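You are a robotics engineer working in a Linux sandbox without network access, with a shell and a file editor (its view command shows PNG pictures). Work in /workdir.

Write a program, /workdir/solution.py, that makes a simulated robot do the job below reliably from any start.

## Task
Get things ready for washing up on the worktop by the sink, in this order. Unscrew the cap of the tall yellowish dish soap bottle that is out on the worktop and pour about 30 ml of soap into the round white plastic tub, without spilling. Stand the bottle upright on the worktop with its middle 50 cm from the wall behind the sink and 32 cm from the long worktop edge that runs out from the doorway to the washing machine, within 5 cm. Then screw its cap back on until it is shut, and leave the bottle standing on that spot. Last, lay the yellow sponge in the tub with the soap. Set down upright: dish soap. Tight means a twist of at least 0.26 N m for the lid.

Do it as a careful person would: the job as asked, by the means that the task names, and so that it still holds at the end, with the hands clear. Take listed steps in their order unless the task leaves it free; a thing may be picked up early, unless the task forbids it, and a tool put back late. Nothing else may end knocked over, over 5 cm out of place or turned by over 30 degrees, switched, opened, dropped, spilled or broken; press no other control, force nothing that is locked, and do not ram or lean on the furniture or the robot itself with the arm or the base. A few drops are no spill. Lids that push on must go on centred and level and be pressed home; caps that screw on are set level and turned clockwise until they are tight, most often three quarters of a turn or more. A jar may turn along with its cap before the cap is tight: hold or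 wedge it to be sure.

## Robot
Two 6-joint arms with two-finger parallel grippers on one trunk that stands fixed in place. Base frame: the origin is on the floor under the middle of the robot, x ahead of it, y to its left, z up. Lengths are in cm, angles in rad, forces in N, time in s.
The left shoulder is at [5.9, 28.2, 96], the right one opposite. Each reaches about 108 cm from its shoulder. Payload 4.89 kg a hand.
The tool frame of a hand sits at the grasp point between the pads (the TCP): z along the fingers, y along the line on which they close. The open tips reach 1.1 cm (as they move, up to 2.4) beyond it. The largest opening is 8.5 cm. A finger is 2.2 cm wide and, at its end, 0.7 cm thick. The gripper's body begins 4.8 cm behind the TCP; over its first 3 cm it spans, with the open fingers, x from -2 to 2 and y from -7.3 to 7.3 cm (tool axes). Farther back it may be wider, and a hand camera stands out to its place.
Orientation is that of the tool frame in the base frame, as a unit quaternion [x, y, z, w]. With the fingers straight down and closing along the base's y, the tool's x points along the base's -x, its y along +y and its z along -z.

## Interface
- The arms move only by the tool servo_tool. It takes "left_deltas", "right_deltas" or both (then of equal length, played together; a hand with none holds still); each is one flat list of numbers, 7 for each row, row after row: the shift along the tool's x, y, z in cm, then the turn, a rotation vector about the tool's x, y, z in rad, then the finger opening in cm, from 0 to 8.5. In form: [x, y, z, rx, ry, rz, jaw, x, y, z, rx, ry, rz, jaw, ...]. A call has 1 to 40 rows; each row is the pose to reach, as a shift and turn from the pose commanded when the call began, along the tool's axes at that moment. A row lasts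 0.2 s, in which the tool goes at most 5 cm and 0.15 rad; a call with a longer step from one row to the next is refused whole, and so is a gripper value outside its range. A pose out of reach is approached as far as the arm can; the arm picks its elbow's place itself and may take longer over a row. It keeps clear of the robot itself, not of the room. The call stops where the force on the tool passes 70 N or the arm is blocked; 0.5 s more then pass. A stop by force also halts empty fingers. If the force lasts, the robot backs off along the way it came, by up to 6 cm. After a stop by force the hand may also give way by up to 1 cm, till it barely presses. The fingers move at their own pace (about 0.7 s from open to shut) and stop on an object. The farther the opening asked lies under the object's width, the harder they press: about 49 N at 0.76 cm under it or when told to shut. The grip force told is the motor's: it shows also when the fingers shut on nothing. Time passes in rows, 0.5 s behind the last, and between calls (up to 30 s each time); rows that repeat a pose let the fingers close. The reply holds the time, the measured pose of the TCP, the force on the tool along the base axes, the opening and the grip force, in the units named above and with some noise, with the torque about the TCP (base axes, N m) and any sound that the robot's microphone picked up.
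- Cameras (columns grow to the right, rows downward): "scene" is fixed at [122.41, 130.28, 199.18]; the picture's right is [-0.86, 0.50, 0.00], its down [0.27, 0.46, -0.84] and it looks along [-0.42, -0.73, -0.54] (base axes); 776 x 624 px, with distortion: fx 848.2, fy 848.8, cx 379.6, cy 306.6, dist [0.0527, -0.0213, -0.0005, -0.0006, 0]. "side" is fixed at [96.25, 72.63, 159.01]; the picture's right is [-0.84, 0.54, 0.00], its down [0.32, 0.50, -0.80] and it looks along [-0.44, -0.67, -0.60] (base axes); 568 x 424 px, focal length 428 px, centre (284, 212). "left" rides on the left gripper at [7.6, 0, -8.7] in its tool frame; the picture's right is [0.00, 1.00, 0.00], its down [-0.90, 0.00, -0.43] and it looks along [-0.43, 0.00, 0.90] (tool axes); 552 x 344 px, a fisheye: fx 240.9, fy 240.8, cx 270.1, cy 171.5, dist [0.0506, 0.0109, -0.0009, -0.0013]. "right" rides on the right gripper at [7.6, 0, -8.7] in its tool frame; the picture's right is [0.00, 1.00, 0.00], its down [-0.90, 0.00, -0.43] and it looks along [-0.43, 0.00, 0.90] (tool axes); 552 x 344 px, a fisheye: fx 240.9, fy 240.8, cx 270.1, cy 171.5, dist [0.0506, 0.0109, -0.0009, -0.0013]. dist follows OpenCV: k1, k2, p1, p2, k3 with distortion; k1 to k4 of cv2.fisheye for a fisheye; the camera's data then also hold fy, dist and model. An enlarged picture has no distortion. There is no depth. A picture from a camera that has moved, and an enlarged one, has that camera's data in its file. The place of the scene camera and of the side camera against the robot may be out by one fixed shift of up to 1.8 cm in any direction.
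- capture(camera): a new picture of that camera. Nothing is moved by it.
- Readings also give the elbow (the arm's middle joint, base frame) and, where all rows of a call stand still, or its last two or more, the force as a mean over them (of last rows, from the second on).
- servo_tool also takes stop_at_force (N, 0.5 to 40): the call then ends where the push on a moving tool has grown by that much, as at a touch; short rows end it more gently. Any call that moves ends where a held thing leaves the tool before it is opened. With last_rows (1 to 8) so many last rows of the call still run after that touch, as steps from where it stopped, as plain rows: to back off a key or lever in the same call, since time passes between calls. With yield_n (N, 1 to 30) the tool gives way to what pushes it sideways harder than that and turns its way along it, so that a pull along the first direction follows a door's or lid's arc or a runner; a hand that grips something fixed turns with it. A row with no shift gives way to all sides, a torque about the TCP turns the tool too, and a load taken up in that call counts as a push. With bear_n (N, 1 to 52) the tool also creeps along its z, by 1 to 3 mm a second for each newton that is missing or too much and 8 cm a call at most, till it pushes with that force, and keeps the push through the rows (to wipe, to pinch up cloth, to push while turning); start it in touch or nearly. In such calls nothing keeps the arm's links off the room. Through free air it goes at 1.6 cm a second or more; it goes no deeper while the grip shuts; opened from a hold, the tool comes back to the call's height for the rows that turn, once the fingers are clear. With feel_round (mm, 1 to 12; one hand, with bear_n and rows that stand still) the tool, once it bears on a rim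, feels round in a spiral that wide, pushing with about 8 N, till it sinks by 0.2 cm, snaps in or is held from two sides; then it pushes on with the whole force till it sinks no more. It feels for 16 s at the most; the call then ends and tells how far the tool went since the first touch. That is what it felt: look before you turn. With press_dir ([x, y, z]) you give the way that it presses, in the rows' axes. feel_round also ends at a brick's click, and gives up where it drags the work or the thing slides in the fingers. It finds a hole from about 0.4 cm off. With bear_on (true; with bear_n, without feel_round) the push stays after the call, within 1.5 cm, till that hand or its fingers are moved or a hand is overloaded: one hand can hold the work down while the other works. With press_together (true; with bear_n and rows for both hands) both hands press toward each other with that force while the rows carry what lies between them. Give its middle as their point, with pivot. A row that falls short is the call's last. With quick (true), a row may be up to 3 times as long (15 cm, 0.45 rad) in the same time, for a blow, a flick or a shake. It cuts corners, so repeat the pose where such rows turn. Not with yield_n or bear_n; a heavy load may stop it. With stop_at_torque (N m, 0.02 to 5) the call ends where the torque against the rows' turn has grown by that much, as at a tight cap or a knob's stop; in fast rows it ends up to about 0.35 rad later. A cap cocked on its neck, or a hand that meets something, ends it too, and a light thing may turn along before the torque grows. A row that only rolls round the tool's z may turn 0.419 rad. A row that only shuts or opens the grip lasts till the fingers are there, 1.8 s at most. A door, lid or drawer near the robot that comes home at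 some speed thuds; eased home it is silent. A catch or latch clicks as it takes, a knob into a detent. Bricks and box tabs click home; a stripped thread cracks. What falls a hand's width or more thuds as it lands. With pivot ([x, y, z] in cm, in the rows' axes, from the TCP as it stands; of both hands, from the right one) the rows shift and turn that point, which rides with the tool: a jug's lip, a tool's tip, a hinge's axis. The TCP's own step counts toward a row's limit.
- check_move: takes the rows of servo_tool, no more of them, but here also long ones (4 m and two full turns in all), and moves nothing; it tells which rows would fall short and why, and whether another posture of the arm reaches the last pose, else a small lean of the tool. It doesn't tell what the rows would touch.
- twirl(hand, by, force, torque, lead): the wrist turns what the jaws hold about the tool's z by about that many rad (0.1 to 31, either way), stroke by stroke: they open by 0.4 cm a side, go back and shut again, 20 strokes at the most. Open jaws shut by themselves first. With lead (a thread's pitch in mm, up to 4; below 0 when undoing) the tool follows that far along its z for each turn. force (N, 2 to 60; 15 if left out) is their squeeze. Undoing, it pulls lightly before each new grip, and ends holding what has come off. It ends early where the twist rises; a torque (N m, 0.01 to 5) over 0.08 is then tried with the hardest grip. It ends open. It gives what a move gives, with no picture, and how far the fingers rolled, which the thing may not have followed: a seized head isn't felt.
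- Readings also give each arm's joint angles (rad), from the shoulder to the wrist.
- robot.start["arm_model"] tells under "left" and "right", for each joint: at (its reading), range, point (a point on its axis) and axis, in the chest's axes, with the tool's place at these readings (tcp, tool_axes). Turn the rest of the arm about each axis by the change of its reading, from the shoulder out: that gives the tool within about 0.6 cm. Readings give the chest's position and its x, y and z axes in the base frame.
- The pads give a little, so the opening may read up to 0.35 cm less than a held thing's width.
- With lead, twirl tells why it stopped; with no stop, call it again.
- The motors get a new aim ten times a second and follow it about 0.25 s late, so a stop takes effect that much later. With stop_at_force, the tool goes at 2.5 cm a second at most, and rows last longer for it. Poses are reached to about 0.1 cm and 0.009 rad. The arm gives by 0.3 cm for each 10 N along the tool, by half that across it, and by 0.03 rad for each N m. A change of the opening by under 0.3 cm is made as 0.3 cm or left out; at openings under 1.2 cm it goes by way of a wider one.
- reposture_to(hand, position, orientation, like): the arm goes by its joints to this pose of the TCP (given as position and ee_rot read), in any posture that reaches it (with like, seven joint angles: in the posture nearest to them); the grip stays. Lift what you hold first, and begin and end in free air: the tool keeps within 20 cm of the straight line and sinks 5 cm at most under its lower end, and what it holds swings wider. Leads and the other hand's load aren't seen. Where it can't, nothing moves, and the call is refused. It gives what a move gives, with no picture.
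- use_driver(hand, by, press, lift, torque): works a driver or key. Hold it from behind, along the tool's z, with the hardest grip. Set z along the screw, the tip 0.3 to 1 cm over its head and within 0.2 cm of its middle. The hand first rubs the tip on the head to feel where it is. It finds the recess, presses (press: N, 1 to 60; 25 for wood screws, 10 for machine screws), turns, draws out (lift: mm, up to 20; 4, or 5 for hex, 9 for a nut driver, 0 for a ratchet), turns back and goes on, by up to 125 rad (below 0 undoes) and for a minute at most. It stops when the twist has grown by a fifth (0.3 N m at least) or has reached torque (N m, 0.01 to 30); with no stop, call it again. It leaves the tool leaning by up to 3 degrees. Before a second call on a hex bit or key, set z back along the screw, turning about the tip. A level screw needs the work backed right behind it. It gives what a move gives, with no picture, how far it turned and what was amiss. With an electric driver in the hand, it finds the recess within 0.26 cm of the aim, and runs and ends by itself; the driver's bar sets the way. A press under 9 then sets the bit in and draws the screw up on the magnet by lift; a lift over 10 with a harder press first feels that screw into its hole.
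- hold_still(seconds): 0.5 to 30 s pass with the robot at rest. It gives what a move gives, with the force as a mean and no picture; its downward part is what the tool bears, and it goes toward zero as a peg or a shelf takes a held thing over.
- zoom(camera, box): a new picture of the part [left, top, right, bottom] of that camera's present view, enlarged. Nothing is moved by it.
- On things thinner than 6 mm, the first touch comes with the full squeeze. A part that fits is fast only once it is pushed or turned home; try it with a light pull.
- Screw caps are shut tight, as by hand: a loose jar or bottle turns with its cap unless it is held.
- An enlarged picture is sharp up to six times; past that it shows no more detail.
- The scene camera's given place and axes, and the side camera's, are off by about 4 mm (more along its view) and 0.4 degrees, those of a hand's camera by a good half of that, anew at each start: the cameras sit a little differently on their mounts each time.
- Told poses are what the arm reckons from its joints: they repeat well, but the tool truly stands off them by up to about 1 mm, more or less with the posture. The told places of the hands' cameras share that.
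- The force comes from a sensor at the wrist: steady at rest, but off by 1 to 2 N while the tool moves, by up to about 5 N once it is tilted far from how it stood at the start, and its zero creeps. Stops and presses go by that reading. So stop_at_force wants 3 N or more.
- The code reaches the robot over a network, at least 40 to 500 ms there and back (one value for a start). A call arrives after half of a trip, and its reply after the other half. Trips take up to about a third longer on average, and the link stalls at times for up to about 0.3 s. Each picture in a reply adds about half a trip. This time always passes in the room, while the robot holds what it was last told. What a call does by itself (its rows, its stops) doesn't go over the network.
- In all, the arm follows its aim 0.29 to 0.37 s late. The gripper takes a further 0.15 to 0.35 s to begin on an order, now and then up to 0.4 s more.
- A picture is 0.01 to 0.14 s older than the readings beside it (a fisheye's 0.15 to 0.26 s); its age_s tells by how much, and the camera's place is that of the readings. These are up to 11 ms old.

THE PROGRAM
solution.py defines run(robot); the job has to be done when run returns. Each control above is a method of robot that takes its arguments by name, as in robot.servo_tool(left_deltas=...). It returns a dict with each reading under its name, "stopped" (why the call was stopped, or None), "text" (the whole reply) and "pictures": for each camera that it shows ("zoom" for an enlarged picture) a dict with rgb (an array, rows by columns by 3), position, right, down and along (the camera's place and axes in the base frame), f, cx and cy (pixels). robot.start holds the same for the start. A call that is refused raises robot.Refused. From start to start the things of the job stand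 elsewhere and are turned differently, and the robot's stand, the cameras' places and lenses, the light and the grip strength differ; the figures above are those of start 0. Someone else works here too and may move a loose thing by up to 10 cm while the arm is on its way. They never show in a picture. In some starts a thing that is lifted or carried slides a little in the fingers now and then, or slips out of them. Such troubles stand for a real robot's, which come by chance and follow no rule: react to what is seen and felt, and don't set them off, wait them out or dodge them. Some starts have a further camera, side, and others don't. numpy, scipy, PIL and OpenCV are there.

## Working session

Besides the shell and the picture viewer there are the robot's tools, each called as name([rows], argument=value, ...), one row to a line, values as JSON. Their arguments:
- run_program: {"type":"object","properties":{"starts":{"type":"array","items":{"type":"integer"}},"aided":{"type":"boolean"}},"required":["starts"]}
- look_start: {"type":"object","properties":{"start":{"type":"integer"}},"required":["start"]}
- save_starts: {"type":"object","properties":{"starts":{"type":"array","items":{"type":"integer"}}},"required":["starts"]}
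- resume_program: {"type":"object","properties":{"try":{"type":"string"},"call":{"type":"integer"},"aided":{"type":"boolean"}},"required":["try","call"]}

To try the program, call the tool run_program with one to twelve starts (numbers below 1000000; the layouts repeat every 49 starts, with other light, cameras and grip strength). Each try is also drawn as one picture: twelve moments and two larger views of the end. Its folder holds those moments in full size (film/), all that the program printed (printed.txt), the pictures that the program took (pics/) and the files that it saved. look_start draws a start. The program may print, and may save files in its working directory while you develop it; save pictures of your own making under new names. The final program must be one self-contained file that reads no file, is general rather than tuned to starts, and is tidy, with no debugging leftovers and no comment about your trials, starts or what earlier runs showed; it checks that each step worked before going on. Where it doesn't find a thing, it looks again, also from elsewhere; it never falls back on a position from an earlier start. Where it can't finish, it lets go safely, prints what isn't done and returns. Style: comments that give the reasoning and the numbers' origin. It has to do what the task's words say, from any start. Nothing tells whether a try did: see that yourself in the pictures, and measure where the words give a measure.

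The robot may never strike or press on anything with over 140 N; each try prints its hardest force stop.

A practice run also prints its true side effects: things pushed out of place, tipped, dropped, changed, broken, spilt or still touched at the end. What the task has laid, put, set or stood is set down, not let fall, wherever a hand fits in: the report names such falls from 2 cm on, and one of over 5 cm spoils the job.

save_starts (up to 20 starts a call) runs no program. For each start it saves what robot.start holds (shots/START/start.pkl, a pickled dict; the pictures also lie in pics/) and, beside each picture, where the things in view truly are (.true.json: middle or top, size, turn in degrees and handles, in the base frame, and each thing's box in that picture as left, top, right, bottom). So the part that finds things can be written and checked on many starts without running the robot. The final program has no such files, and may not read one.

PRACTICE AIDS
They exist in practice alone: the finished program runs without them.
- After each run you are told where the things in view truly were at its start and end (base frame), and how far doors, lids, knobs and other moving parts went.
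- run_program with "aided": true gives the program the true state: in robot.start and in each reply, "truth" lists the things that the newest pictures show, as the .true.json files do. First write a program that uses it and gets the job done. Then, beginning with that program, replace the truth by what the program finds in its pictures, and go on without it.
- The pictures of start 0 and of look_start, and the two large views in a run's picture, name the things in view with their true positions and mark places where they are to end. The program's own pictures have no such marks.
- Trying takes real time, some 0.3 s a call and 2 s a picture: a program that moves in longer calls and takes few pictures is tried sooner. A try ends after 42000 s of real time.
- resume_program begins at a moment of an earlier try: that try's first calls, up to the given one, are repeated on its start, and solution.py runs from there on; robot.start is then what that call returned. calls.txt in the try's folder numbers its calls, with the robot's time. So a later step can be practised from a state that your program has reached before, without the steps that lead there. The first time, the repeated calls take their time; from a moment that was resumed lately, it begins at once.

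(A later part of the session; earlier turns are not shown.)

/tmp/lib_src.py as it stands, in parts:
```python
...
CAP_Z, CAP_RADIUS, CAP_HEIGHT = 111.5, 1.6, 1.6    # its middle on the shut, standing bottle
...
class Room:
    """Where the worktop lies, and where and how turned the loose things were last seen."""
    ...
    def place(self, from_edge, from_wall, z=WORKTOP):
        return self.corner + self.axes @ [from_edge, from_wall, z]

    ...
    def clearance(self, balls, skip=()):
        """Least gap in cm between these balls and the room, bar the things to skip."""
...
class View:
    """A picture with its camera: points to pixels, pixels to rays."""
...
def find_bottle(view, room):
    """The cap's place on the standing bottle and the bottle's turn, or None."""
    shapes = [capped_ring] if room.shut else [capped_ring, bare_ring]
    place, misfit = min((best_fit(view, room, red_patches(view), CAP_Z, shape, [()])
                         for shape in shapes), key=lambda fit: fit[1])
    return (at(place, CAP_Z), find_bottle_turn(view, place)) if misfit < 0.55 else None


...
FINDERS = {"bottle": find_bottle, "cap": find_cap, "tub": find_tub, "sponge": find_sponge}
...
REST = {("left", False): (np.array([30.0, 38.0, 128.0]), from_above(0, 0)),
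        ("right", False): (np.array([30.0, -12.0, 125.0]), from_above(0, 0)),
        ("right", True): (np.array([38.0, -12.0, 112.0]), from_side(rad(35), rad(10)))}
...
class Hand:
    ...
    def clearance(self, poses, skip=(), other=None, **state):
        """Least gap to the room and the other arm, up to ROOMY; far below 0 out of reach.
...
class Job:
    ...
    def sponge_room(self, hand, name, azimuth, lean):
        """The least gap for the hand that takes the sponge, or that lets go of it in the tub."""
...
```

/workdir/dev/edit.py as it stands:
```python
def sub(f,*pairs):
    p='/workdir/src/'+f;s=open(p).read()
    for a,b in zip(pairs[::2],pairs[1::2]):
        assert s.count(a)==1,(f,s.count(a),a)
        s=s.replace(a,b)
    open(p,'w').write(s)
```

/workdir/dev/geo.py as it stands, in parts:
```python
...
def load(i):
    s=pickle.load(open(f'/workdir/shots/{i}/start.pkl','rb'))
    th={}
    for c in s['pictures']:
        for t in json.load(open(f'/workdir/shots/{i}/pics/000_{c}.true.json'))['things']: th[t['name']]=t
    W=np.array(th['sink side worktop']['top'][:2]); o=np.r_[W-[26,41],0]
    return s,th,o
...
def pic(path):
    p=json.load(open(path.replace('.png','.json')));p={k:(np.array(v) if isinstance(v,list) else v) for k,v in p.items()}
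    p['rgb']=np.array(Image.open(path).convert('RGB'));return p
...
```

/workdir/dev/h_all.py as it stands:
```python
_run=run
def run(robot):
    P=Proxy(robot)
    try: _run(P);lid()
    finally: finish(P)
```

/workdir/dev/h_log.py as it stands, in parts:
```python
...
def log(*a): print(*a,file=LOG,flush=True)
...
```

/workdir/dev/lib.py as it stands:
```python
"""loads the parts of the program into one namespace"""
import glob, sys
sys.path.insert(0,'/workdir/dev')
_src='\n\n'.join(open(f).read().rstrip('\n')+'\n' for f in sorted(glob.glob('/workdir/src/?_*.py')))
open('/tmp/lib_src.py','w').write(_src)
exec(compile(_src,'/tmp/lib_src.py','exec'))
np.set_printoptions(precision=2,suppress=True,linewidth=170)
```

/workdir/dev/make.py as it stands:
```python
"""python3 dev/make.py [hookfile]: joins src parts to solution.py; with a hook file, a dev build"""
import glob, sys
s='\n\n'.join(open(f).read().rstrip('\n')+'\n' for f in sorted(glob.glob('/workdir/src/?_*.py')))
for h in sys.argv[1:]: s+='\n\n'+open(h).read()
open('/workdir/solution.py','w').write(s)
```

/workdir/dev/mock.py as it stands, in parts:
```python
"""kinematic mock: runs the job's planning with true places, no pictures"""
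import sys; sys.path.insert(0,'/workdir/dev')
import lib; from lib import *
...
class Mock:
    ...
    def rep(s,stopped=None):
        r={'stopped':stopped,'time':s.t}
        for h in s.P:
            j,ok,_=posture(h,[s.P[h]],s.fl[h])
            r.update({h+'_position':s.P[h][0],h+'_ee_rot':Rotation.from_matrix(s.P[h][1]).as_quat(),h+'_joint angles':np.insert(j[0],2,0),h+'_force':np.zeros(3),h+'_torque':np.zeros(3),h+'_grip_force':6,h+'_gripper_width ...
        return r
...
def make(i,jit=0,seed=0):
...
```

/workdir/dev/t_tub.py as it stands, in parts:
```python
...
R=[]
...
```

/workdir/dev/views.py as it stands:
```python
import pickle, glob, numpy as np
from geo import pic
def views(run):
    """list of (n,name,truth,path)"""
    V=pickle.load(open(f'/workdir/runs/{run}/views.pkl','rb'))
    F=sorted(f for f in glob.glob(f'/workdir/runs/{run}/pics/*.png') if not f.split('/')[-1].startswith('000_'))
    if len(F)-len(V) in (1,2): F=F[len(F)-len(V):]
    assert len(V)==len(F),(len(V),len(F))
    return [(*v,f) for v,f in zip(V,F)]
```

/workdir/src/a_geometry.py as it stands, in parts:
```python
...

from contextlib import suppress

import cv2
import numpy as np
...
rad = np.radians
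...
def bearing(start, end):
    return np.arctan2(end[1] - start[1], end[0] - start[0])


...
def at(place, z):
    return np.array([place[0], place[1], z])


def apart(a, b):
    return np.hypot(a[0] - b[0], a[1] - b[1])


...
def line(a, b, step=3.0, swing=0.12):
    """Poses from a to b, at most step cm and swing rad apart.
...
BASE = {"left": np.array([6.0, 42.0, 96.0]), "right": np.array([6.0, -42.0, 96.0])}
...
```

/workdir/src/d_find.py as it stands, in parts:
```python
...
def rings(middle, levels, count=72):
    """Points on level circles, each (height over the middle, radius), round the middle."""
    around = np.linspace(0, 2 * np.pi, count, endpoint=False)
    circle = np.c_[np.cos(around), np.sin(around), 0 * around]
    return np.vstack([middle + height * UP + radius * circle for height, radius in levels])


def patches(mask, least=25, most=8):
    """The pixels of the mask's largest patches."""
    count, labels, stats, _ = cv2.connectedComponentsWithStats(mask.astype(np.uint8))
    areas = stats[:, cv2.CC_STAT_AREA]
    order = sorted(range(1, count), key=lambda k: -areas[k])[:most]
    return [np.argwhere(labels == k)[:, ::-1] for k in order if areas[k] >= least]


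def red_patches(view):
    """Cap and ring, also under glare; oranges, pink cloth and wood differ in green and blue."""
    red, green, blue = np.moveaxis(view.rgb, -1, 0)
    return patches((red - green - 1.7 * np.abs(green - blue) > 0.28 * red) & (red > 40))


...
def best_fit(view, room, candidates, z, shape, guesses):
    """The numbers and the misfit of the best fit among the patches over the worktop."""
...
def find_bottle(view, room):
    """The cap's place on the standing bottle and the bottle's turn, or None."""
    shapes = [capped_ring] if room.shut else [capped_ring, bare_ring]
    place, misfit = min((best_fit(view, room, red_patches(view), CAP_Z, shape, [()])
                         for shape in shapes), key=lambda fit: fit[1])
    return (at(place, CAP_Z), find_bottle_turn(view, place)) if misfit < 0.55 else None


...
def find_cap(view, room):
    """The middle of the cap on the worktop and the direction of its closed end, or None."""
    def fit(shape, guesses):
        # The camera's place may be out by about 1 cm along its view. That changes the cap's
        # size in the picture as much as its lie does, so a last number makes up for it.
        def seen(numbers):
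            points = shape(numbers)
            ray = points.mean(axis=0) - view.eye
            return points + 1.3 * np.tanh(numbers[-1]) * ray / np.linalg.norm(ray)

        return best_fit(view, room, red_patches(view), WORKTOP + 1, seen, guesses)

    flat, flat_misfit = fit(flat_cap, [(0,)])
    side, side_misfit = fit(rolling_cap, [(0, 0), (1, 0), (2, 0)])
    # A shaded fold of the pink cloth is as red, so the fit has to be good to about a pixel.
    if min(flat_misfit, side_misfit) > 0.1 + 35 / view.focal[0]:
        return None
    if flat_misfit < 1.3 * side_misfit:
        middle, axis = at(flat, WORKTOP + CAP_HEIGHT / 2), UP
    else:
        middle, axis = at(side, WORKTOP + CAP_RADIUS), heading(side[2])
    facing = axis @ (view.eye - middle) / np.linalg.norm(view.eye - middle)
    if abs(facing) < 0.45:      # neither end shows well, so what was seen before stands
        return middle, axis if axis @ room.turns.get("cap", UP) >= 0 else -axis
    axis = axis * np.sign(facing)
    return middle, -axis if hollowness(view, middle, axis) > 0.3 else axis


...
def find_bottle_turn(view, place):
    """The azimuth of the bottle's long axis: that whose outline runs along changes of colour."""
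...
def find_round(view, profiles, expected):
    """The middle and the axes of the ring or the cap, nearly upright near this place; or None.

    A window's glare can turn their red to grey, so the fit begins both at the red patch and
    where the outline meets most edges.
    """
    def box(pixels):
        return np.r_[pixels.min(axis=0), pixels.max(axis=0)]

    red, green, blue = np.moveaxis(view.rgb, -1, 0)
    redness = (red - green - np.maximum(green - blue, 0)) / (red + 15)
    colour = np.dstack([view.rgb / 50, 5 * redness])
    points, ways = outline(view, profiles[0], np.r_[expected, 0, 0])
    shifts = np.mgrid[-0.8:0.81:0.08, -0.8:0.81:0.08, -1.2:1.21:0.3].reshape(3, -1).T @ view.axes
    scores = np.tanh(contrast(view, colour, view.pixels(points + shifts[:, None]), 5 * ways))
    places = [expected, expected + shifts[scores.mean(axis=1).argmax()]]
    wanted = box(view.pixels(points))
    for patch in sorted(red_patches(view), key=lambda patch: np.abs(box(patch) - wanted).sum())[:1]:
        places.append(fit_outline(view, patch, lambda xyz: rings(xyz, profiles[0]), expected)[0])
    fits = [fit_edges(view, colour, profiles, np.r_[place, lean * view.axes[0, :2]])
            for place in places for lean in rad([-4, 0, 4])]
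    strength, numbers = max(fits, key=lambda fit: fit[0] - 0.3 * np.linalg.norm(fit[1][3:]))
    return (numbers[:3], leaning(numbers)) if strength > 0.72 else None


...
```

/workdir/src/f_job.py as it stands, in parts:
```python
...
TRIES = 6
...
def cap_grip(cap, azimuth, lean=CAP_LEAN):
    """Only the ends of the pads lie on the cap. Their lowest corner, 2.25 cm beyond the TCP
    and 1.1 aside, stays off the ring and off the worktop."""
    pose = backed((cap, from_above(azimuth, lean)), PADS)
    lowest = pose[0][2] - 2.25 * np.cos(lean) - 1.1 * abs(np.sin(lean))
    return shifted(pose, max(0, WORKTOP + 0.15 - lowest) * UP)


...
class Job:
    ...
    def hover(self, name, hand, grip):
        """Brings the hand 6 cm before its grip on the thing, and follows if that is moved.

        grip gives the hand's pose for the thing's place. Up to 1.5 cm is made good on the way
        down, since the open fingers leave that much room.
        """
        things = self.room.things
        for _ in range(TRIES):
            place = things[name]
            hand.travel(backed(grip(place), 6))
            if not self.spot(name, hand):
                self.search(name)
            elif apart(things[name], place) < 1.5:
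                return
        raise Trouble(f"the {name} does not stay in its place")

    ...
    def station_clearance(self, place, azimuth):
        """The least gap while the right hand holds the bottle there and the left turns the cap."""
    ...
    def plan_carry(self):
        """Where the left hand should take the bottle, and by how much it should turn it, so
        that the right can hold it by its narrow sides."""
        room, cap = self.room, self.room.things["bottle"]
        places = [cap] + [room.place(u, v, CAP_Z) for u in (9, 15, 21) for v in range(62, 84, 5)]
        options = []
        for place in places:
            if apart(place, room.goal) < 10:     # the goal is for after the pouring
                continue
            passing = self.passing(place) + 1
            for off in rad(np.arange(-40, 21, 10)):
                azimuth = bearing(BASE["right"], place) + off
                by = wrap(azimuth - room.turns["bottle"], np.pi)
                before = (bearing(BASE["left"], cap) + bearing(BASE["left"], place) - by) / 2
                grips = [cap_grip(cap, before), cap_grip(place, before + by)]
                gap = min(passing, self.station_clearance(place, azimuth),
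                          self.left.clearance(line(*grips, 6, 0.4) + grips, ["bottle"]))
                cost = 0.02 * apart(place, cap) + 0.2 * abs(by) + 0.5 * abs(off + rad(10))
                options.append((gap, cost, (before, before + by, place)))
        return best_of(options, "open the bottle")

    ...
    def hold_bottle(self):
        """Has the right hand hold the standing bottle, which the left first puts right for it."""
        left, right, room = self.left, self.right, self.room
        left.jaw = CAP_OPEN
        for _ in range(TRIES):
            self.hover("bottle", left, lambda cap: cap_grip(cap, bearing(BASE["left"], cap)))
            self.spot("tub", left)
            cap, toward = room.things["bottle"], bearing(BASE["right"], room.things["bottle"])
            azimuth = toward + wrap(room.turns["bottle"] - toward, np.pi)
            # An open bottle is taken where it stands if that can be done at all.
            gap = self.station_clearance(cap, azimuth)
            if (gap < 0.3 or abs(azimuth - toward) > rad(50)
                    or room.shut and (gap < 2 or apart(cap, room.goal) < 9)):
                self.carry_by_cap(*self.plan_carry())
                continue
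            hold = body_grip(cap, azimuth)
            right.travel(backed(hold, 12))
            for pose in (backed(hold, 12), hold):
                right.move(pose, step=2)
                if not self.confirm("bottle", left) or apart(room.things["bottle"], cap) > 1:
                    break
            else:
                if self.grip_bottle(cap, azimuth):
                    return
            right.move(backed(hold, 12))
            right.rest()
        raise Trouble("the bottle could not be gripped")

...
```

```bash
cd /workdir; cat > dev/t_far4.py <<'E'
import sys; sys.path.insert(0,'/workdir/dev')
from mock import *
for corner,u,v in (((48,-35),42,27),((43,-40),40,28),((48,-35),40,30),((48,-35),46,45),((48,-35),44,40),((53,-40),44,43),((38,-50),47.2,27.1)):
    m,j=make(0);m.o=np.array([*corner,0.]);j.room=R=Room(m.o,0)
    R.things={'bottle':at(R.goal,CAP_Z),'tub':R.place(u,v,97),'sponge':R.place(17,11.5,93)};R.turns={'sponge':rad(90)}
    for h in('left','right'): m.P[h]=REST[h,False]
    j.now=m.rep();print(corner,u,v)
    for h in(j.left,j.right):
        around=bearing(BASE[h.name],R.things['tub'])+rad(np.arange(-90,91,5));row=[]
        for l in range(0,71,10):
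            t=max(j.sponge_room(h,'sponge',a,rad(l)) for a in rad([90,270]))
            g,a=max((j.sponge_room(h,'tub',a,rad(l)),a) for a in around)
            b=R.things.pop('bottle');g2=max(j.sponge_room(h,'tub',a,rad(l)) for a in around);R.things['bottle']=b
            row.append(f'{l}: {t:.1f}/{g:.1f}@{np.degrees(a):.0f}/{g2:.1f}'.replace('-100.0','-'))
        print('  ',h.name,' | '.join(row))
E
OMP_NUM_THREADS=1 python3 dev/t_far4.py
```

```text
(48, -35) 42 27
   left 0: -/-@59/- | 10: 1.7/-@59/- | 20: 1.7/-@59/- | 30: 1.7/-@59/- | 40: 1.8/-1.0@-16/2.2 | 50: 1.8/-0.5@-21/2.9 | 60: -0.2/-0.7@-16/3.3 | 70: -2.6/-0.9@-16/-0.9
   right 0: -5.0/-@112/- | 10: -4.5/-@112/- | 20: -4.5/-4.1@-18/-4.1 | 30: -3.4/-2.3@-33/-2.3 | 40: -2.0/-0.2@-43/-0.2 | 50: -0.6/1.5@-48/1.5 | 60: -0.9/1.3@-38/2.6 | 70: -2.6/-0.9@-23/-0.9
(43, -40) 40 28
   left 0: -/-@55/- | 10: 1.7/-@55/- | 20: 1.7/-@55/- | 30: 1.7/-0.9@-10/3.5 | 40: 1.8/-0.3@-15/4.0 | 50: 1.8/0.1@-20/4.0 | 60: -0.2/0.1@-15/4.0 | 70: -2.6/-0.9@-5/-0.9
   right 0: -5.0/-2.3@61/-2.3 | 10: -4.5/-0.8@-59/-0.8 | 20: -3.1/0.4@-59/0.4 | 30: -1.5/1.1@-49/1.1 | 40: -0.1/2.4@-54/2.8 | 50: 0.7/2.6@-44/4.0 | 60: -0.2/3.0@-34/4.0 | 70: -2.6/-0.9@-19/-0.9
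(48, -35) 40 30
   left 0: -/-@60/- | 10: 1.7/-@60/- | 20: 1.7/-@60/- | 30: 1.7/0.6@0/4.0 | 40: 1.8/1.1@-5/4.0 | 50: 1.8/1.7@-10/4.0 | 60: -0.2/1.8@-10/4.0 | 70: -2.6/-0.9@10/-0.9
   right 0: -5.0/-@114/- | 10: -4.5/-@114/- | 20: -4.5/-2.7@-21/-2.7 | 30: -3.4/-0.7@-36/-0.7 | 40: -2.0/0.8@-41/0.8 | 50: -0.6/1.8@-41/2.5 | 60: -0.9/2.3@-36/4.0 | 70: -2.6/-0.9@-16/-0.9
(48, -35) 46 45
   left 0: -/-@70/- | 10: 1.7/-@70/- | 20: 1.7/-@70/- | 30: 1.7/0.3@-60/4.0 | 40: 1.8/1.7@-75/4.0 | 50: 1.8/0.9@-70/4.0 | 60: -0.2/1.2@-70/4.0 | 70: -2.6/-0.9@-60/-0.9
   right 0: -5.0/-@121/- | 10: -4.5/-@121/- | 20: -4.5/-@121/- | 30: -3.4/-@121/- | 40: -2.0/-@121/- | 50: -0.6/-0.9@21/1.8 | 60: -0.9/-1.0@21/4.0 | 70: -2.6/-0.9@21/-0.9
(48, -35) 44 40
   left 0: -/-@67/- | 10: 1.7/-@67/- | 20: 1.7/-@67/- | 30: 1.7/0.2@-13/4.0 | 40: 1.8/-0.3@-78/4.0 | 50: 1.8/0.2@-83/4.0 | 60: -0.2/1.1@37/4.0 | 70: -2.6/-0.9@37/-0.9
   right 0: -5.0/-@119/- | 10: -4.5/-@119/- | 20: -4.5/-@119/- | 30: -3.4/-@119/- | 40: -2.0/0.2@-1/0.9 | 50: -0.6/0.2@4/3.2 | 60: -0.9/0.2@4/4.0 | 70: -2.6/-0.9@9/-0.9
(53, -40) 44 43
   left 0: -/-@67/- | 10: -/-@67/- | 20: -/-@67/- | 30: 1.7/-@67/- | 40: 1.8/-1.9@-8/4.0 | 50: 1.8/-1.3@12/4.0 | 60: -0.2/-1.5@12/4.0 | 70: -2.6/-1.5@12/-0.9
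   right 0: -5.0/-@116/- | 10: -4.5/-@116/- | 20: -2.2/-@116/- | 30: -0.4/-@116/- | 40: 1.4/-@116/- | 50: 1.8/0.6@21/4.0 | 60: -0.2/0.6@21/4.0 | 70: -2.6/-0.9@16/-0.9
(38, -50) 47.2 27.1
   left 0: -/-@51/- | 10: -/-@51/- | 20: 1.7/-@51/- | 30: 1.7/-@51/- | 40: 1.8/-@51/- | 50: 1.8/-5.0@-24/1.6 | 60: -0.2/-4.4@-14/2.3 | 70: -2.6/-1.8@-9/-0.9
   right 0: -5.0/-2.8@104/-2.8 | 10: -1.8/-2.8@104/-2.8 | 20: 1.6/-1.7@9/-1.7 | 30: 1.7/-1.8@-76/-1.8 | 40: 1.8/1.2@-76/1.2 | 50: 1.8/1.6@-31/3.8 | 60: -0.2/2.1@-31/4.0 | 70: -2.6/-0.9@-16/-0.9
```

```bash
cd /workdir; cat > /tmp/e3.py <<'E'
import sys; sys.path.insert(0,'/workdir/dev')
from edit import sub
sub('d_find.py','''def red_patches(view):
    """Cap and ring, also under glare; oranges, pink cloth and wood differ in green and blue."""
    red, green, blue = np.moveaxis(view.rgb, -1, 0)
    return patches((red - green - 1.7 * np.abs(green - blue) > 0.28 * red) & (red > 40))
''','''def red_patches(view, deepest=0.55):
    """Cap and ring, also under glare; oranges and wood differ in green and blue. Folds of the
    pink cloth are as red as the glare, so a tenth of a patch has to be of a deeper red."""
    red, green, blue = np.moveaxis(view.rgb, -1, 0)
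    redness = (red - green - 1.7 * np.abs(green - blue)) / red
    return [patch for patch in patches((redness > 0.28) & (red > 40))
            if np.percentile(redness[patch[:, 1], patch[:, 0]], 90) > deepest]
''','''    shapes = [capped_ring] if room.shut else [capped_ring, bare_ring]
    place, misfit = min((best_fit(view, room, red_patches(view), CAP_Z, shape, [()])
                         for shape in shapes), key=lambda fit: fit[1])
    return (at(place, CAP_Z), find_bottle_turn(view, place)) if misfit < 0.55 else None
''','''    # Glare can take the cap's top out of its patch; with a loose cap about, more is asked.
    shapes, limit = ([capped_ring], 0.8) if room.shut else ([capped_ring, bare_ring], 0.55)
    place, misfit = min((best_fit(view, room, red_patches(view), CAP_Z, shape, [()])
                         for shape in shapes), key=lambda fit: fit[1])
    return (at(place, CAP_Z), find_bottle_turn(view, place)) if misfit < limit else None
''','''    # A shaded fold of the pink cloth is as red, so the fit has to be good to about a pixel.
''','''    # The ring on the bottle is as red, so the fit has to be good to about a pixel.
''','''    for patch in sorted(red_patches(view), key=lambda patch: np.abs(box(patch) - wanted).sum())[:1]:
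''','''    for patch in sorted(red_patches(view, deepest=0),
                        key=lambda patch: np.abs(box(patch) - wanted).sum())[:1]:
''')
sub('f_job.py','''                gap = min(passing, self.station_clearance(place, azimuth),
                          self.left.clearance(line(*grips, 6, 0.4) + grips, ["bottle"]))
''','''                gap = min(passing, self.left.clearance(line(*grips, 6, 0.4) + grips, ["bottle"]))
                # The bottle may come to stand 1 cm and 7 degrees off, and must still be in reach.
                for near, error in product(rings(place, [(0, 1)], 4), rad([-7, 7])):
                    if gap > 0:
                        gap = min(gap, self.station_clearance(near, azimuth + error))
''','''        for _ in range(TRIES):
            self.hover("bottle", left, lambda cap: cap_grip(cap, bearing(BASE["left"], cap)))
''','''        for attempt in range(TRIES):
            self.hover("bottle", left, lambda cap: cap_grip(cap, bearing(BASE["left"], cap)))
''','''            # An open bottle is taken where it stands if that can be done at all.
            gap = self.station_clearance(cap, azimuth)
            if (gap < 0.3 or abs(azimuth - toward) > rad(50)
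                    or room.shut and (gap < 2 or apart(cap, room.goal) < 9)):
''','''            # Only a shut bottle is carried just for more room, and only once.
            wanted = 2 if room.shut and not attempt else 0.3
            if (self.station_clearance(cap, azimuth) < wanted or abs(azimuth - toward) > rad(50)
                    or room.shut and apart(cap, room.goal) < 9):
''')
sub('a_geometry.py','from contextlib import suppress\n','from contextlib import suppress\nfrom itertools import product\n')
E
python3 /tmp/e3.py; OMP_NUM_THREADS=1 timeout 500 python3 dev/mc.py - 4 55 58 134 170 185 193 0 1 2 3 5
```

```text
carries [ 0 12] fails 1 of 12 time 9.75
55 [ 48. -35.] [12. 94.] [42. 27.] 1 1.4 ['pour', 'dip'] 6.6 Trouble('there is no room to move the sponge')['lay_sponge', 'pick_sponge', 'hover', '<lambda>', 'plan_sponge', 'best_of']
```

```bash
cd /workdir; cat > dev/t_bot6.py <<'E'
import sys,glob,os,re; sys.path.insert(0,'/workdir/dev')
from lib import *
from views import views; from geo import pic, load
from multiprocessing import Pool
def one(d):
    run=os.path.basename(d);L=open(d+'/log.txt').read();V={v[0]:v for v in views(run)};room=Room(load(int(run.split('start')[1])%49)[2],0);out=[];n=0
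    for m in re.finditer(r'#(\d+) note (bottle|cap) (NOT FOUND|\[(.*?)\])',L):
        old=np.array(m[4].split(),float) if m[4] else None;new=FINDERS[m[2]](View(pic(V[int(m[1])][3])),room);n+=1
        if (old is None)!=(new is None) or (new and apart(old,new[0])>.05): out.append((run,m[1],m[2],old,new and new[0]))
    # every left view with the bottle shut at its first place or at the goal
    return n,out
R=Pool(2).map(one,sorted(glob.glob('/workdir/runs/038_*')));print(sum(r[0] for r in R))
for _,o in R:
    for r in o: print(*r)
def shot(i):
    s,th,o=load(i);out=[]
    for c,p in s['pictures'].items():
        f=find_bottle(View(p),Room(o,0));out.append((c,round(apart(f[0],th['dish soap']['centre']),1) if f else None))
    return out
S=Pool(2).map(shot,range(40))
for c in('left','right','scene','side'):
    e=[x for s in S for k,x in s if k==c];print(c,sum(x is None for x in e),'of',len(e),'missed; worst',sorted(x for x in e if x is not None)[-4:])
E
OMP_NUM_THREADS=1 python3 dev/t_bot6.py
```

```text
222
038_start360 6 bottle None [ 72.02  32.09 111.5 ]
038_start371 6 bottle None [ 80.01  31.95 111.5 ]
038_start371 10 bottle [ 57.13  -2.28 111.5 ] None
038_start371 11 bottle [ 57.88  -1.37 111.5 ] None
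038_start371 18 bottle [ 58.72  -1.62 111.5 ] None
038_start373 6 bottle None [ 77.16  49.86 111.5 ]
left 7 of 40 missed; worst [np.float64(0.7), np.float64(0.8), np.float64(1.0), np.float64(1.2)]
right 26 of 40 missed; worst [np.float64(1.2), np.float64(1.3), np.float64(1.4), np.float64(1.5)]
scene 0 of 40 missed; worst [np.float64(2.2), np.float64(2.3), np.float64(2.4), np.float64(2.8)]
side 0 of 40 missed; worst [np.float64(2.8), np.float64(2.8), np.float64(2.9), np.float64(3.0)]
```

```bash
cd /workdir; OMP_NUM_THREADS=1 python3 dev/mc.py 200 420 > /tmp/mc1.txt 2>&1; cut -c1-260 /tmp/mc1.txt
```

```text
Still running in the background as job /tmp/bash_jobs.1000/3343b32aa3bc (pid 2613).
```

```bash
cut -c1-260 /tmp/mc1.txt
```

```text
carries [ 32 187   1] fails 2 of 220 time 10.764999999999999
231 [ 53. -45.] [23. 78.] [ 9. 48.] 1 3.4 ['shut', 'seat_cap', 'travel'] 7.3 AssertionError('reach')['shut', 'let_go', 'move', 'play', 'call', 'servo_tool']
405 [ 53. -45.] [16. 83.] [15. 41.] 1 2.3 ['shut', 'seat_cap', 'travel'] 7.1 AssertionError('reach')['shut', 'let_go', 'move', 'play', 'call', 'servo_tool']
```

```bash
cd /workdir; python3 dev/make.py dev/h_log.py dev/h_all.py; python3 -c "import solution"
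```

```text
(no output)
```

run_program(starts=[423,420,409,422,396,400,452,429,405,419,421,408])

```text
start 423: the program ran to its end; ended at 485 s after 170 calls; force stops 0; side effects: none; picture: runs/039_start423/film.png
truly, at the start (base frame, cm): dish soap middle [59.8, 47.3, 101.0], turned 129.0 degrees; food tub middle [64.6, -1.7, 93.5], turned 33.0 degrees; sink side worktop top [79.0, 6.0, 90.0], turned 180.0 degrees; sponge middle [70.0, -23.5, 93.0]; lid middle [59.8, 47.3, 111.5], turned 129.0 degrees
truly, at the end (base frame, cm): dish soap middle [85.3, 15.0, 101.0], turned 31.0 degrees; food tub middle [64.6, -1.2, 93.5], turned 33.0 degrees; sink side worktop top [79.0, 6.0, 90.0], turned 180.0 degrees; sponge middle [64.6, -1.2, 92.6]; cleaning cloth middle [68.5, -21.9, 90.7], its own corners [[78.4, -10.6, 90.4], [76.0, -16.2, 90.8], [66.7, -32.4, 90.2], [76.8, -31.3, 90.3]], 60% lying open
truly, parts that move: coffee mill crank turns from 0 (shut) to 360 (open) degrees: -0 at the start, -0 to -0 on the way, -0 at the end; coffee mill drawer slides from 0 (shut) to 75 (open) mm: -0 at the start, -0 to -0 on the way, -0 at the end; bread grater crank turns from 0 (shut) to 360 (open) degrees: -0 at the start, -0 to -0 on the way, -0 at the end; citrus press lever turns from 0 (shut) to 76 (open) degrees: -0 at the start, -0 to -0 on the way, -0 at the end; spray trigger turns from 0 (shut) to 20 (open) degrees: -0 at the start, -0 to -0 on the way, -0 at the end
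Done, with 31 ml poured.

start 420: the program ran to its end; ended at 438 s after 170 calls; force stops 0; side effects: none; picture: runs/039_start420/film.png
truly, at the start (base frame, cm): dish soap middle [79.4, 31.8, 101.0], turned -6.0 degrees; food tub middle [66.8, -2.6, 93.5], turned -90.0 degrees; sink side worktop top [74.0, 1.0, 90.0], turned -180.0 degrees; sponge middle [65.0, -28.5, 93.0]; lid middle [79.4, 31.8, 111.5], turned -6.0 degrees
truly, at the end (base frame, cm): dish soap middle [80.3, 9.9, 101.0], turned 31.0 degrees; food tub middle [66.7, -2.1, 93.5], turned -90.0 degrees; sink side worktop top [74.0, 1.0, 90.0], turned -180.0 degrees; sponge middle [66.7, -2.1, 92.6]; cleaning cloth middle [63.8, -26.9, 90.7], its own corners [[73.5, -15.4, 90.4], [71.3, -21.1, 90.8], [61.8, -37.3, 90.2], [72.3, -36.2, 90.3]], 60% lying open
truly, parts that move: coffee mill crank turns from 0 (shut) to 360 (open) degrees: -0 at the start, -0 to -0 on the way, -0 at the end; citrus press lever turns from 0 (shut) to 76 (open) degrees: -0 at the start, -0 to -0 on the way, -0 at the end; coffee mill drawer slides from 0 (shut) to 75 (open) mm: -0 at the start, -0 to -0 on the way, -0 at the end; bread grater crank turns from 0 (shut) to 360 (open) degrees: -0 at the start, -0 to -0 on the way, -0 at the end; spray trigger turns from 0 (shut) to 20 (open) degrees: -0 at the start, -0 to -0 on the way, -0 at the end
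Done, with 28 ml poured.

start 409: the program ran to its end; ended at 410 s after 170 calls; force stops 0; side effects: none; picture: runs/039_start409/film.png
truly, at the start (base frame, cm): dish soap middle [70.9, 32.1, 101.0], turned 143.0 degrees; food tub middle [49.5, -4.9, 93.5], turned -107.0 degrees; sink side worktop top [69.0, 1.0, 90.0], turned 180.0 degrees; sponge middle [60.0, -28.5, 93.0]; cleaning cloth middle [58.5, -26.9, 90.7], its own corners [[68.4, -15.7, 90.4], [66.1, -21.3, 90.8], [56.7, -37.4, 90.2], [66.9, -36.3, 90.3]], 60% lying open
truly, at the end (base frame, cm): dish soap middle [75.1, 10.0, 101.0], turned -162.0 degrees; food tub middle [49.5, -4.5, 93.5], turned -107.0 degrees; sink side worktop top [69.0, 1.0, 90.0], turned 180.0 degrees; sponge middle [49.5, -4.5, 92.7]; cleaning cloth middle [58.3, -26.9, 90.7], its own corners [[68.3, -15.6, 90.4], [65.8, -21.3, 90.8], [56.5, -37.4, 90.2], [66.7, -36.3, 90.3]], 60% lying open; full kitchen roll middle [74.2, -30.5, 100.7], turned 180.0 degrees; lid middle [75.1, 10.0, 111.6], turned -136.0 degrees
truly, parts that move: coffee mill crank turns from 0 (shut) to 360 (open) degrees: -0 at the start, -0 to -0 on the way, -0 at the end; citrus press lever turns from 0 (shut) to 76 (open) degrees: -0 at the start, -0 to -0 on the way, -0 at the end; coffee mill drawer slides from 0 (shut) to 75 (open) mm: -0 at the start, -0 to -0 on the way, -0 at the end; bread grater crank turns from 0 (shut) to 360 (open) degrees: -0 at the start, -0 to -0 on the way, -0 at the end; spray trigger turns from 0 (shut) to 20 (open) degrees: -0 at the start, -0 to -0 on the way, -0 at the end
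Done, with 32 ml poured.

start 422: the program ran to its end; ended at 472 s after 170 calls; force stops 0; side effects: none; picture: runs/039_start422/film.png
truly, at the start (base frame, cm): dish soap middle [76.1, 48.7, 101.0], turned 116.0 degrees; food tub middle [70.9, -6.4, 93.5], turned -110.0 degrees; sink side worktop top [79.0, -4.0, 90.0], turned 180.0 degrees; sponge middle [70.0, -33.5, 93.0]; lid middle [76.1, 48.7, 111.5], turned 116.0 degrees; cleaning cloth middle [68.5, -31.9, 90.7], its own corners [[78.4, -20.7, 90.4], [76.1, -26.3, 90.8], [66.7, -42.4, 90.2], [76.9, -41.4, 90.3]], 60% lying open
truly, at the end (base frame, cm): dish soap middle [85.3, 5.2, 101.0], turned 20.0 degrees; food tub middle [70.8, -6.2, 93.5], turned -111.0 degrees; sink side worktop top [79.0, -4.0, 90.0], turned 180.0 degrees; sponge middle [70.8, -6.2, 92.6]; cleaning cloth middle [68.4, -31.9, 90.7], its own corners [[78.4, -20.6, 90.4], [76.0, -26.3, 90.8], [66.6, -42.4, 90.2], [76.8, -41.4, 90.3]], 60% lying open
truly, parts that move: coffee mill crank turns from 0 (shut) to 360 (open) degrees: -0 at the start, -0 to -0 on the way, -0 at the end; coffee mill drawer slides from 0 (shut) to 75 (open) mm: -0 at the start, -0 to -0 on the way, -0 at the end; citrus press lever turns from 0 (shut) to 76 (open) degrees: -0 at the start, -0 to -0 on the way, -0 at the end; bread grater crank turns from 0 (shut) to 360 (open) degrees: -0 at the start, -0 to -0 on the way, -0 at the end; spray trigger turns from 0 (shut) to 20 (open) degrees: -0 at the start, -0 to -0 on the way, -0 at the end
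Done, with 31 ml poured.

start 396: the program ran to its end; ended at 404 s after 170 calls; force stops 0; side effects: none; picture: runs/039_start396/film.png
truly, at the start (base frame, cm): dish soap middle [79.4, 29.9, 101.0], turned -139.0 degrees; food tub middle [70.9, 8.8, 93.5], turned 148.0 degrees; sink side worktop top [79.0, -4.0, 90.0], turned 180.0 degrees; sponge middle [70.0, -33.5, 93.0]; lid middle [79.4, 29.9, 111.5], turned -139.0 degrees
truly, at the end (base frame, cm): dish soap middle [85.0, 4.4, 101.0], turned -155.0 degrees; food tub middle [70.7, 9.2, 93.5], turned 148.0 degrees; sink side worktop top [79.0, -4.0, 90.0], turned 180.0 degrees; sponge middle [70.7, 9.2, 92.6]; cleaning cloth middle [68.4, -32.0, 90.7], its own corners [[78.4, -20.6, 90.4], [75.9, -26.3, 90.8], [66.5, -42.4, 90.2], [76.7, -41.4, 90.3]], 60% lying open
truly, parts that move: coffee mill crank turns from 0 (shut) to 360 (open) degrees: -0 at the start, -0 to -0 on the way, -0 at the end; citrus press lever turns from 0 (shut) to 76 (open) degrees: -0 at the start, -0 to -0 on the way, -0 at the end; coffee mill drawer slides from 0 (shut) to 75 (open) mm: -0 at the start, -0 to -0 on the way, -0 at the end; bread grater crank turns from 0 (shut) to 360 (open) degrees: -0 at the start, -0 to -0 on the way, -0 at the end; spray trigger turns from 0 (shut) to 20 (open) degrees: -0 at the start, -0 to -0 on the way, -0 at the end
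Done, with 28 ml poured.

start 400: the program ran to its end; ended at 407 s after 170 calls; force stops 0; side effects: none; picture: runs/039_start400/film.png
truly, at the start (base frame, cm): dish soap middle [74.2, 36.8, 101.0], turned 110.0 degrees; food tub middle [59.7, -4.3, 93.5], turned 155.0 degrees; sink side worktop top [79.0, -4.0, 90.0], turned 180.0 degrees; sponge middle [70.0, -33.5, 93.0]; lid middle [74.2, 36.8, 111.5], turned 110.0 degrees
truly, at the end (base frame, cm): dish soap middle [84.5, 4.9, 101.0], turned 15.0 degrees; food tub middle [59.7, -3.9, 93.5], turned 156.0 degrees; sink side worktop top [79.0, -4.0, 90.0], turned 180.0 degrees; sponge middle [59.7, -3.9, 92.6]; cleaning cloth middle [68.5, -32.0, 90.7], its own corners [[78.4, -20.6, 90.4], [76.0, -26.4, 90.8], [66.7, -42.4, 90.2], [76.8, -41.4, 90.3]], 60% lying open
truly, parts that move: coffee mill crank turns from 0 (shut) to 360 (open) degrees: -0 at the start, -0 to -0 on the way, -0 at the end; coffee mill drawer slides from 0 (shut) to 75 (open) mm: -0 at the start, -0 to -0 on the way, -0 at the end; citrus press lever turns from 0 (shut) to 76 (open) degrees: -0 at the start, -0 to -0 on the way, -0 at the end; bread grater crank turns from 0 (shut) to 360 (open) degrees: -0 at the start, -0 to -0 on the way, -0 at the end; spray trigger turns from 0 (shut) to 20 (open) degrees: -0 at the start, -0 to -0 on the way, -0 at the end
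Done, with 29 ml poured.

start 452: the program ran to its end; ended at 404 s after 170 calls; force stops 0; side effects: none; picture: runs/039_start452/film.png
truly, at the start (base frame, cm): dish soap middle [76.6, 35.1, 101.0], turned 59.0 degrees; food tub middle [94.1, 9.9, 93.5], turned -41.0 degrees; sink side worktop top [74.0, 6.0, 90.0], turned 180.0 degrees; sponge middle [65.0, -23.5, 93.0]; lid middle [76.6, 35.1, 111.5], turned 59.0 degrees
truly, at the end (base frame, cm): dish soap middle [79.6, 14.8, 101.0], turned 13.0 degrees; food tub middle [94.1, 10.6, 93.5], turned -41.0 degrees; sink side worktop top [74.0, 6.0, 90.0], turned 180.0 degrees; sponge middle [94.0, 10.6, 93.0]; cleaning cloth middle [63.3, -22.0, 90.7], its own corners [[73.3, -10.7, 90.4], [70.8, -16.4, 90.8], [61.4, -32.4, 90.2], [71.6, -31.4, 90.3]], 61% lying open
truly, parts that move: coffee mill crank turns from 0 (shut) to 360 (open) degrees: -0 at the start, -0 to -0 on the way, -0 at the end; citrus press lever turns from 0 (shut) to 76 (open) degrees: -0 at the start, -0 to -0 on the way, -0 at the end; coffee mill drawer slides from 0 (shut) to 75 (open) mm: -0 at the start, -0 to -0 on the way, -0 at the end; bread grater crank turns from 0 (shut) to 360 (open) degrees: -0 at the start, -0 to -0 on the way, -0 at the end; spray trigger turns from 0 (shut) to 20 (open) degrees: -0 at the start, -0 to -0 on the way, -0 at the end
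Done, with 30 ml poured.

start 429: the program ran to its end; ended at 472 s after 169 calls; force stops 0; side effects: none; picture: runs/039_start429/film.png
truly, at the start (base frame, cm): dish soap middle [73.8, 20.4, 101.0], turned -52.0 degrees; food tub middle [65.4, 0.7, 93.5], turned -118.0 degrees; sink side worktop top [74.0, -4.0, 90.0], turned 180.0 degrees; sponge middle [65.0, -33.5, 93.0]; cleaning cloth middle [63.5, -31.9, 90.7], its own corners [[73.4, -20.7, 90.4], [71.1, -26.3, 90.8], [61.7, -42.4, 90.2], [71.9, -41.3, 90.3]], 60% lying open; lid middle [73.8, 20.4, 111.5], turned -52.0 degrees
truly, at the end (base frame, cm): dish soap middle [80.6, 4.6, 101.0], turned 22.0 degrees; food tub middle [64.9, 1.0, 93.5], turned -120.0 degrees; sink side worktop top [74.0, -4.0, 90.0], turned 180.0 degrees; sponge middle [64.9, 1.0, 92.7]; cleaning cloth middle [63.8, -32.0, 90.7], its own corners [[73.6, -20.5, 90.4], [71.3, -26.3, 90.8], [61.8, -42.4, 90.2], [72.3, -41.3, 90.3]], 60% lying open
truly, parts that move: coffee mill crank turns from 0 (shut) to 360 (open) degrees: -0 at the start, -0 to -0 on the way, -0 at the end; citrus press lever turns from 0 (shut) to 76 (open) degrees: -0 at the start, -0 to -0 on the way, -0 at the end; coffee mill drawer slides from 0 (shut) to 75 (open) mm: -0 at the start, -0 to -0 on the way, -0 at the end; spray trigger turns from 0 (shut) to 20 (open) degrees: -0 at the start, -0 to -0 on the way, -0 at the end
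Done, with 32 ml poured.

start 405: the program ran to its end; ended at 406 s after 170 calls; force stops 0; side effects: none; picture: runs/039_start405/film.png
truly, at the start (base frame, cm): dish soap middle [71.9, 36.9, 101.0], turned -77.0 degrees; food tub middle [64.5, 8.7, 93.5], turned -69.0 degrees; sink side worktop top [79.0, -4.0, 90.0], turned 180.0 degrees; sponge middle [70.0, -33.5, 93.0]; lid middle [71.9, 36.9, 111.5], turned -77.0 degrees
truly, at the end (base frame, cm): dish soap middle [84.3, 5.4, 101.0], turned -161.0 degrees; food tub middle [64.5, 9.2, 93.5], turned -69.0 degrees; sink side worktop top [79.0, -4.0, 90.0], turned 180.0 degrees; sponge middle [64.5, 9.2, 92.7]; cleaning cloth middle [68.1, -32.1, 90.7], its own corners [[78.3, -20.8, 90.4], [75.8, -26.5, 90.8], [66.1, -42.4, 90.2], [76.4, -41.6, 90.3]], 61% lying open
truly, parts that move: coffee mill crank turns from 0 (shut) to 360 (open) degrees: -0 at the start, -0 to -0 on the way, -0 at the end; coffee mill drawer slides from 0 (shut) to 75 (open) mm: -0 at the start, -0 to -0 on the way, -0 at the end; citrus press lever turns from 0 (shut) to 76 (open) degrees: -0 at the start, -0 to -0 on the way, -0 at the end; bread grater crank turns from 0 (shut) to 360 (open) degrees: -0 at the start, -0 to -0 on the way, -0 at the end; spray trigger turns from 0 (shut) to 20 (open) degrees: -0 at the start, -0 to -0 on the way, -0 at the end
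Done, with 28 ml poured.

start 419: the program ran to its end; ended at 437 s after 172 calls; force stops 0; side effects: none; picture: runs/039_start419/film.png
truly, at the start (base frame, cm): dish soap middle [66.5, 59.3, 101.0], turned -138.0 degrees; food tub middle [54.6, 17.5, 93.5], turned -30.0 degrees; sink side worktop top [74.0, 6.0, 90.0], turned 180.0 degrees; sponge middle [65.0, -23.5, 93.0]; lid middle [66.5, 59.3, 111.5], turned -138.0 degrees
truly, at the end (base frame, cm): dish soap middle [79.4, 14.7, 101.0], turned -165.0 degrees; food tub middle [54.6, 20.5, 93.5], turned -16.0 degrees; sink side worktop top [74.0, 6.0, 90.0], turned 180.0 degrees; sponge middle [54.6, 20.5, 92.9]; cleaning cloth middle [63.5, -21.9, 90.7], its own corners [[73.4, -10.5, 90.4], [71.1, -16.2, 90.8], [61.7, -32.4, 90.2], [71.9, -31.3, 90.3]], 60% lying open
truly, parts that move: coffee mill crank turns from 0 (shut) to 360 (open) degrees: -0 at the start, -0 to -0 on the way, -0 at the end; coffee mill drawer slides from 0 (shut) to 75 (open) mm: -0 at the start, -0 to -0 on the way, -0 at the end; citrus press lever turns from 0 (shut) to 76 (open) degrees: -0 at the start, -0 to -0 on the way, -0 at the end; bread grater crank turns from 0 (shut) to 360 (open) degrees: -0 at the start, -0 to -0 on the way, -0 at the end; spray trigger turns from 0 (shut) to 20 (open) degrees: -0 at the start, -0 to -0 on the way, -0 at the end
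Done, with 32 ml poured.

start 421: the program ran to its end; ended at 507 s after 179 calls; force stops 0; side effects: none; picture: runs/039_start421/film.png
truly, at the start (base frame, cm): dish soap middle [72.6, 31.8, 101.0], turned -21.0 degrees; food tub middle [63.9, 4.0, 93.5], turned -4.0 degrees; sink side worktop top [79.0, 1.0, 90.0], turned 180.0 degrees; sponge middle [70.0, -28.5, 93.0]; lid middle [72.6, 31.8, 111.5], turned -21.0 degrees
truly, at the end (base frame, cm): dish soap middle [85.6, 10.5, 101.0], turned 26.0 degrees; food tub middle [63.9, 4.3, 93.5], turned -4.0 degrees; sink side worktop top [79.0, 1.0, 90.0], turned 180.0 degrees; sponge middle [64.0, 4.3, 92.6]; cleaning cloth middle [68.2, -27.0, 90.7], its own corners [[78.3, -15.7, 90.4], [75.7, -21.4, 90.8], [66.2, -37.4, 90.2], [76.5, -36.4, 90.3]], 61% lying open
truly, parts that move: coffee mill crank turns from 0 (shut) to 360 (open) degrees: -0 at the start, -0 to -0 on the way, -0 at the end; citrus press lever turns from 0 (shut) to 76 (open) degrees: -0 at the start, -0 to -0 on the way, -0 at the end; coffee mill drawer slides from 0 (shut) to 75 (open) mm: -0 at the start, -0 to -0 on the way, -0 at the end; bread grater crank turns from 0 (shut) to 360 (open) degrees: -0 at the start, -0 to -0 on the way, -0 at the end; spray trigger turns from 0 (shut) to 20 (open) degrees: -0 at the start, -0 to -0 on the way, -0 at the end
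Done, with 32 ml poured.

start 408: the program ran to its end; ended at 411 s after 170 calls; force stops 0; side effects: none; picture: runs/039_start408/film.png
truly, at the start (base frame, cm): dish soap middle [75.1, 42.8, 101.0], turned 83.0 degrees; food tub middle [60.5, 8.3, 93.5], turned 123.0 degrees; sink side worktop top [79.0, 6.0, 90.0], turned 180.0 degrees; sponge middle [70.0, -23.5, 93.0]
truly, at the end (base frame, cm): dish soap middle [84.7, 15.3, 101.0], turned 25.0 degrees; food tub middle [60.5, 8.9, 93.5], turned 123.0 degrees; sink side worktop top [79.0, 6.0, 90.0], turned 180.0 degrees; sponge middle [60.6, 8.9, 92.6]; cleaning cloth middle [68.4, -21.9, 90.7], its own corners [[78.4, -10.6, 90.4], [75.9, -16.3, 90.8], [66.5, -32.4, 90.2], [76.7, -31.3, 90.3]], 60% lying open
truly, parts that move: coffee mill crank turns from 0 (shut) to 360 (open) degrees: -0 at the start, -0 to -0 on the way, -0 at the end; citrus press lever turns from 0 (shut) to 76 (open) degrees: -0 at the start, -0 to -0 on the way, -0 at the end; coffee mill drawer slides from 0 (shut) to 75 (open) mm: -0 at the start, -0 to -0 on the way, -0 at the end; bread grater crank turns from 0 (shut) to 360 (open) degrees: -0 at the start, -0 to -0 on the way, -0 at the end; spray trigger turns from 0 (shut) to 20 (open) degrees: -0 at the start, -0 to -0 on the way, -0 at the end
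Done, with 29 ml poured.
```

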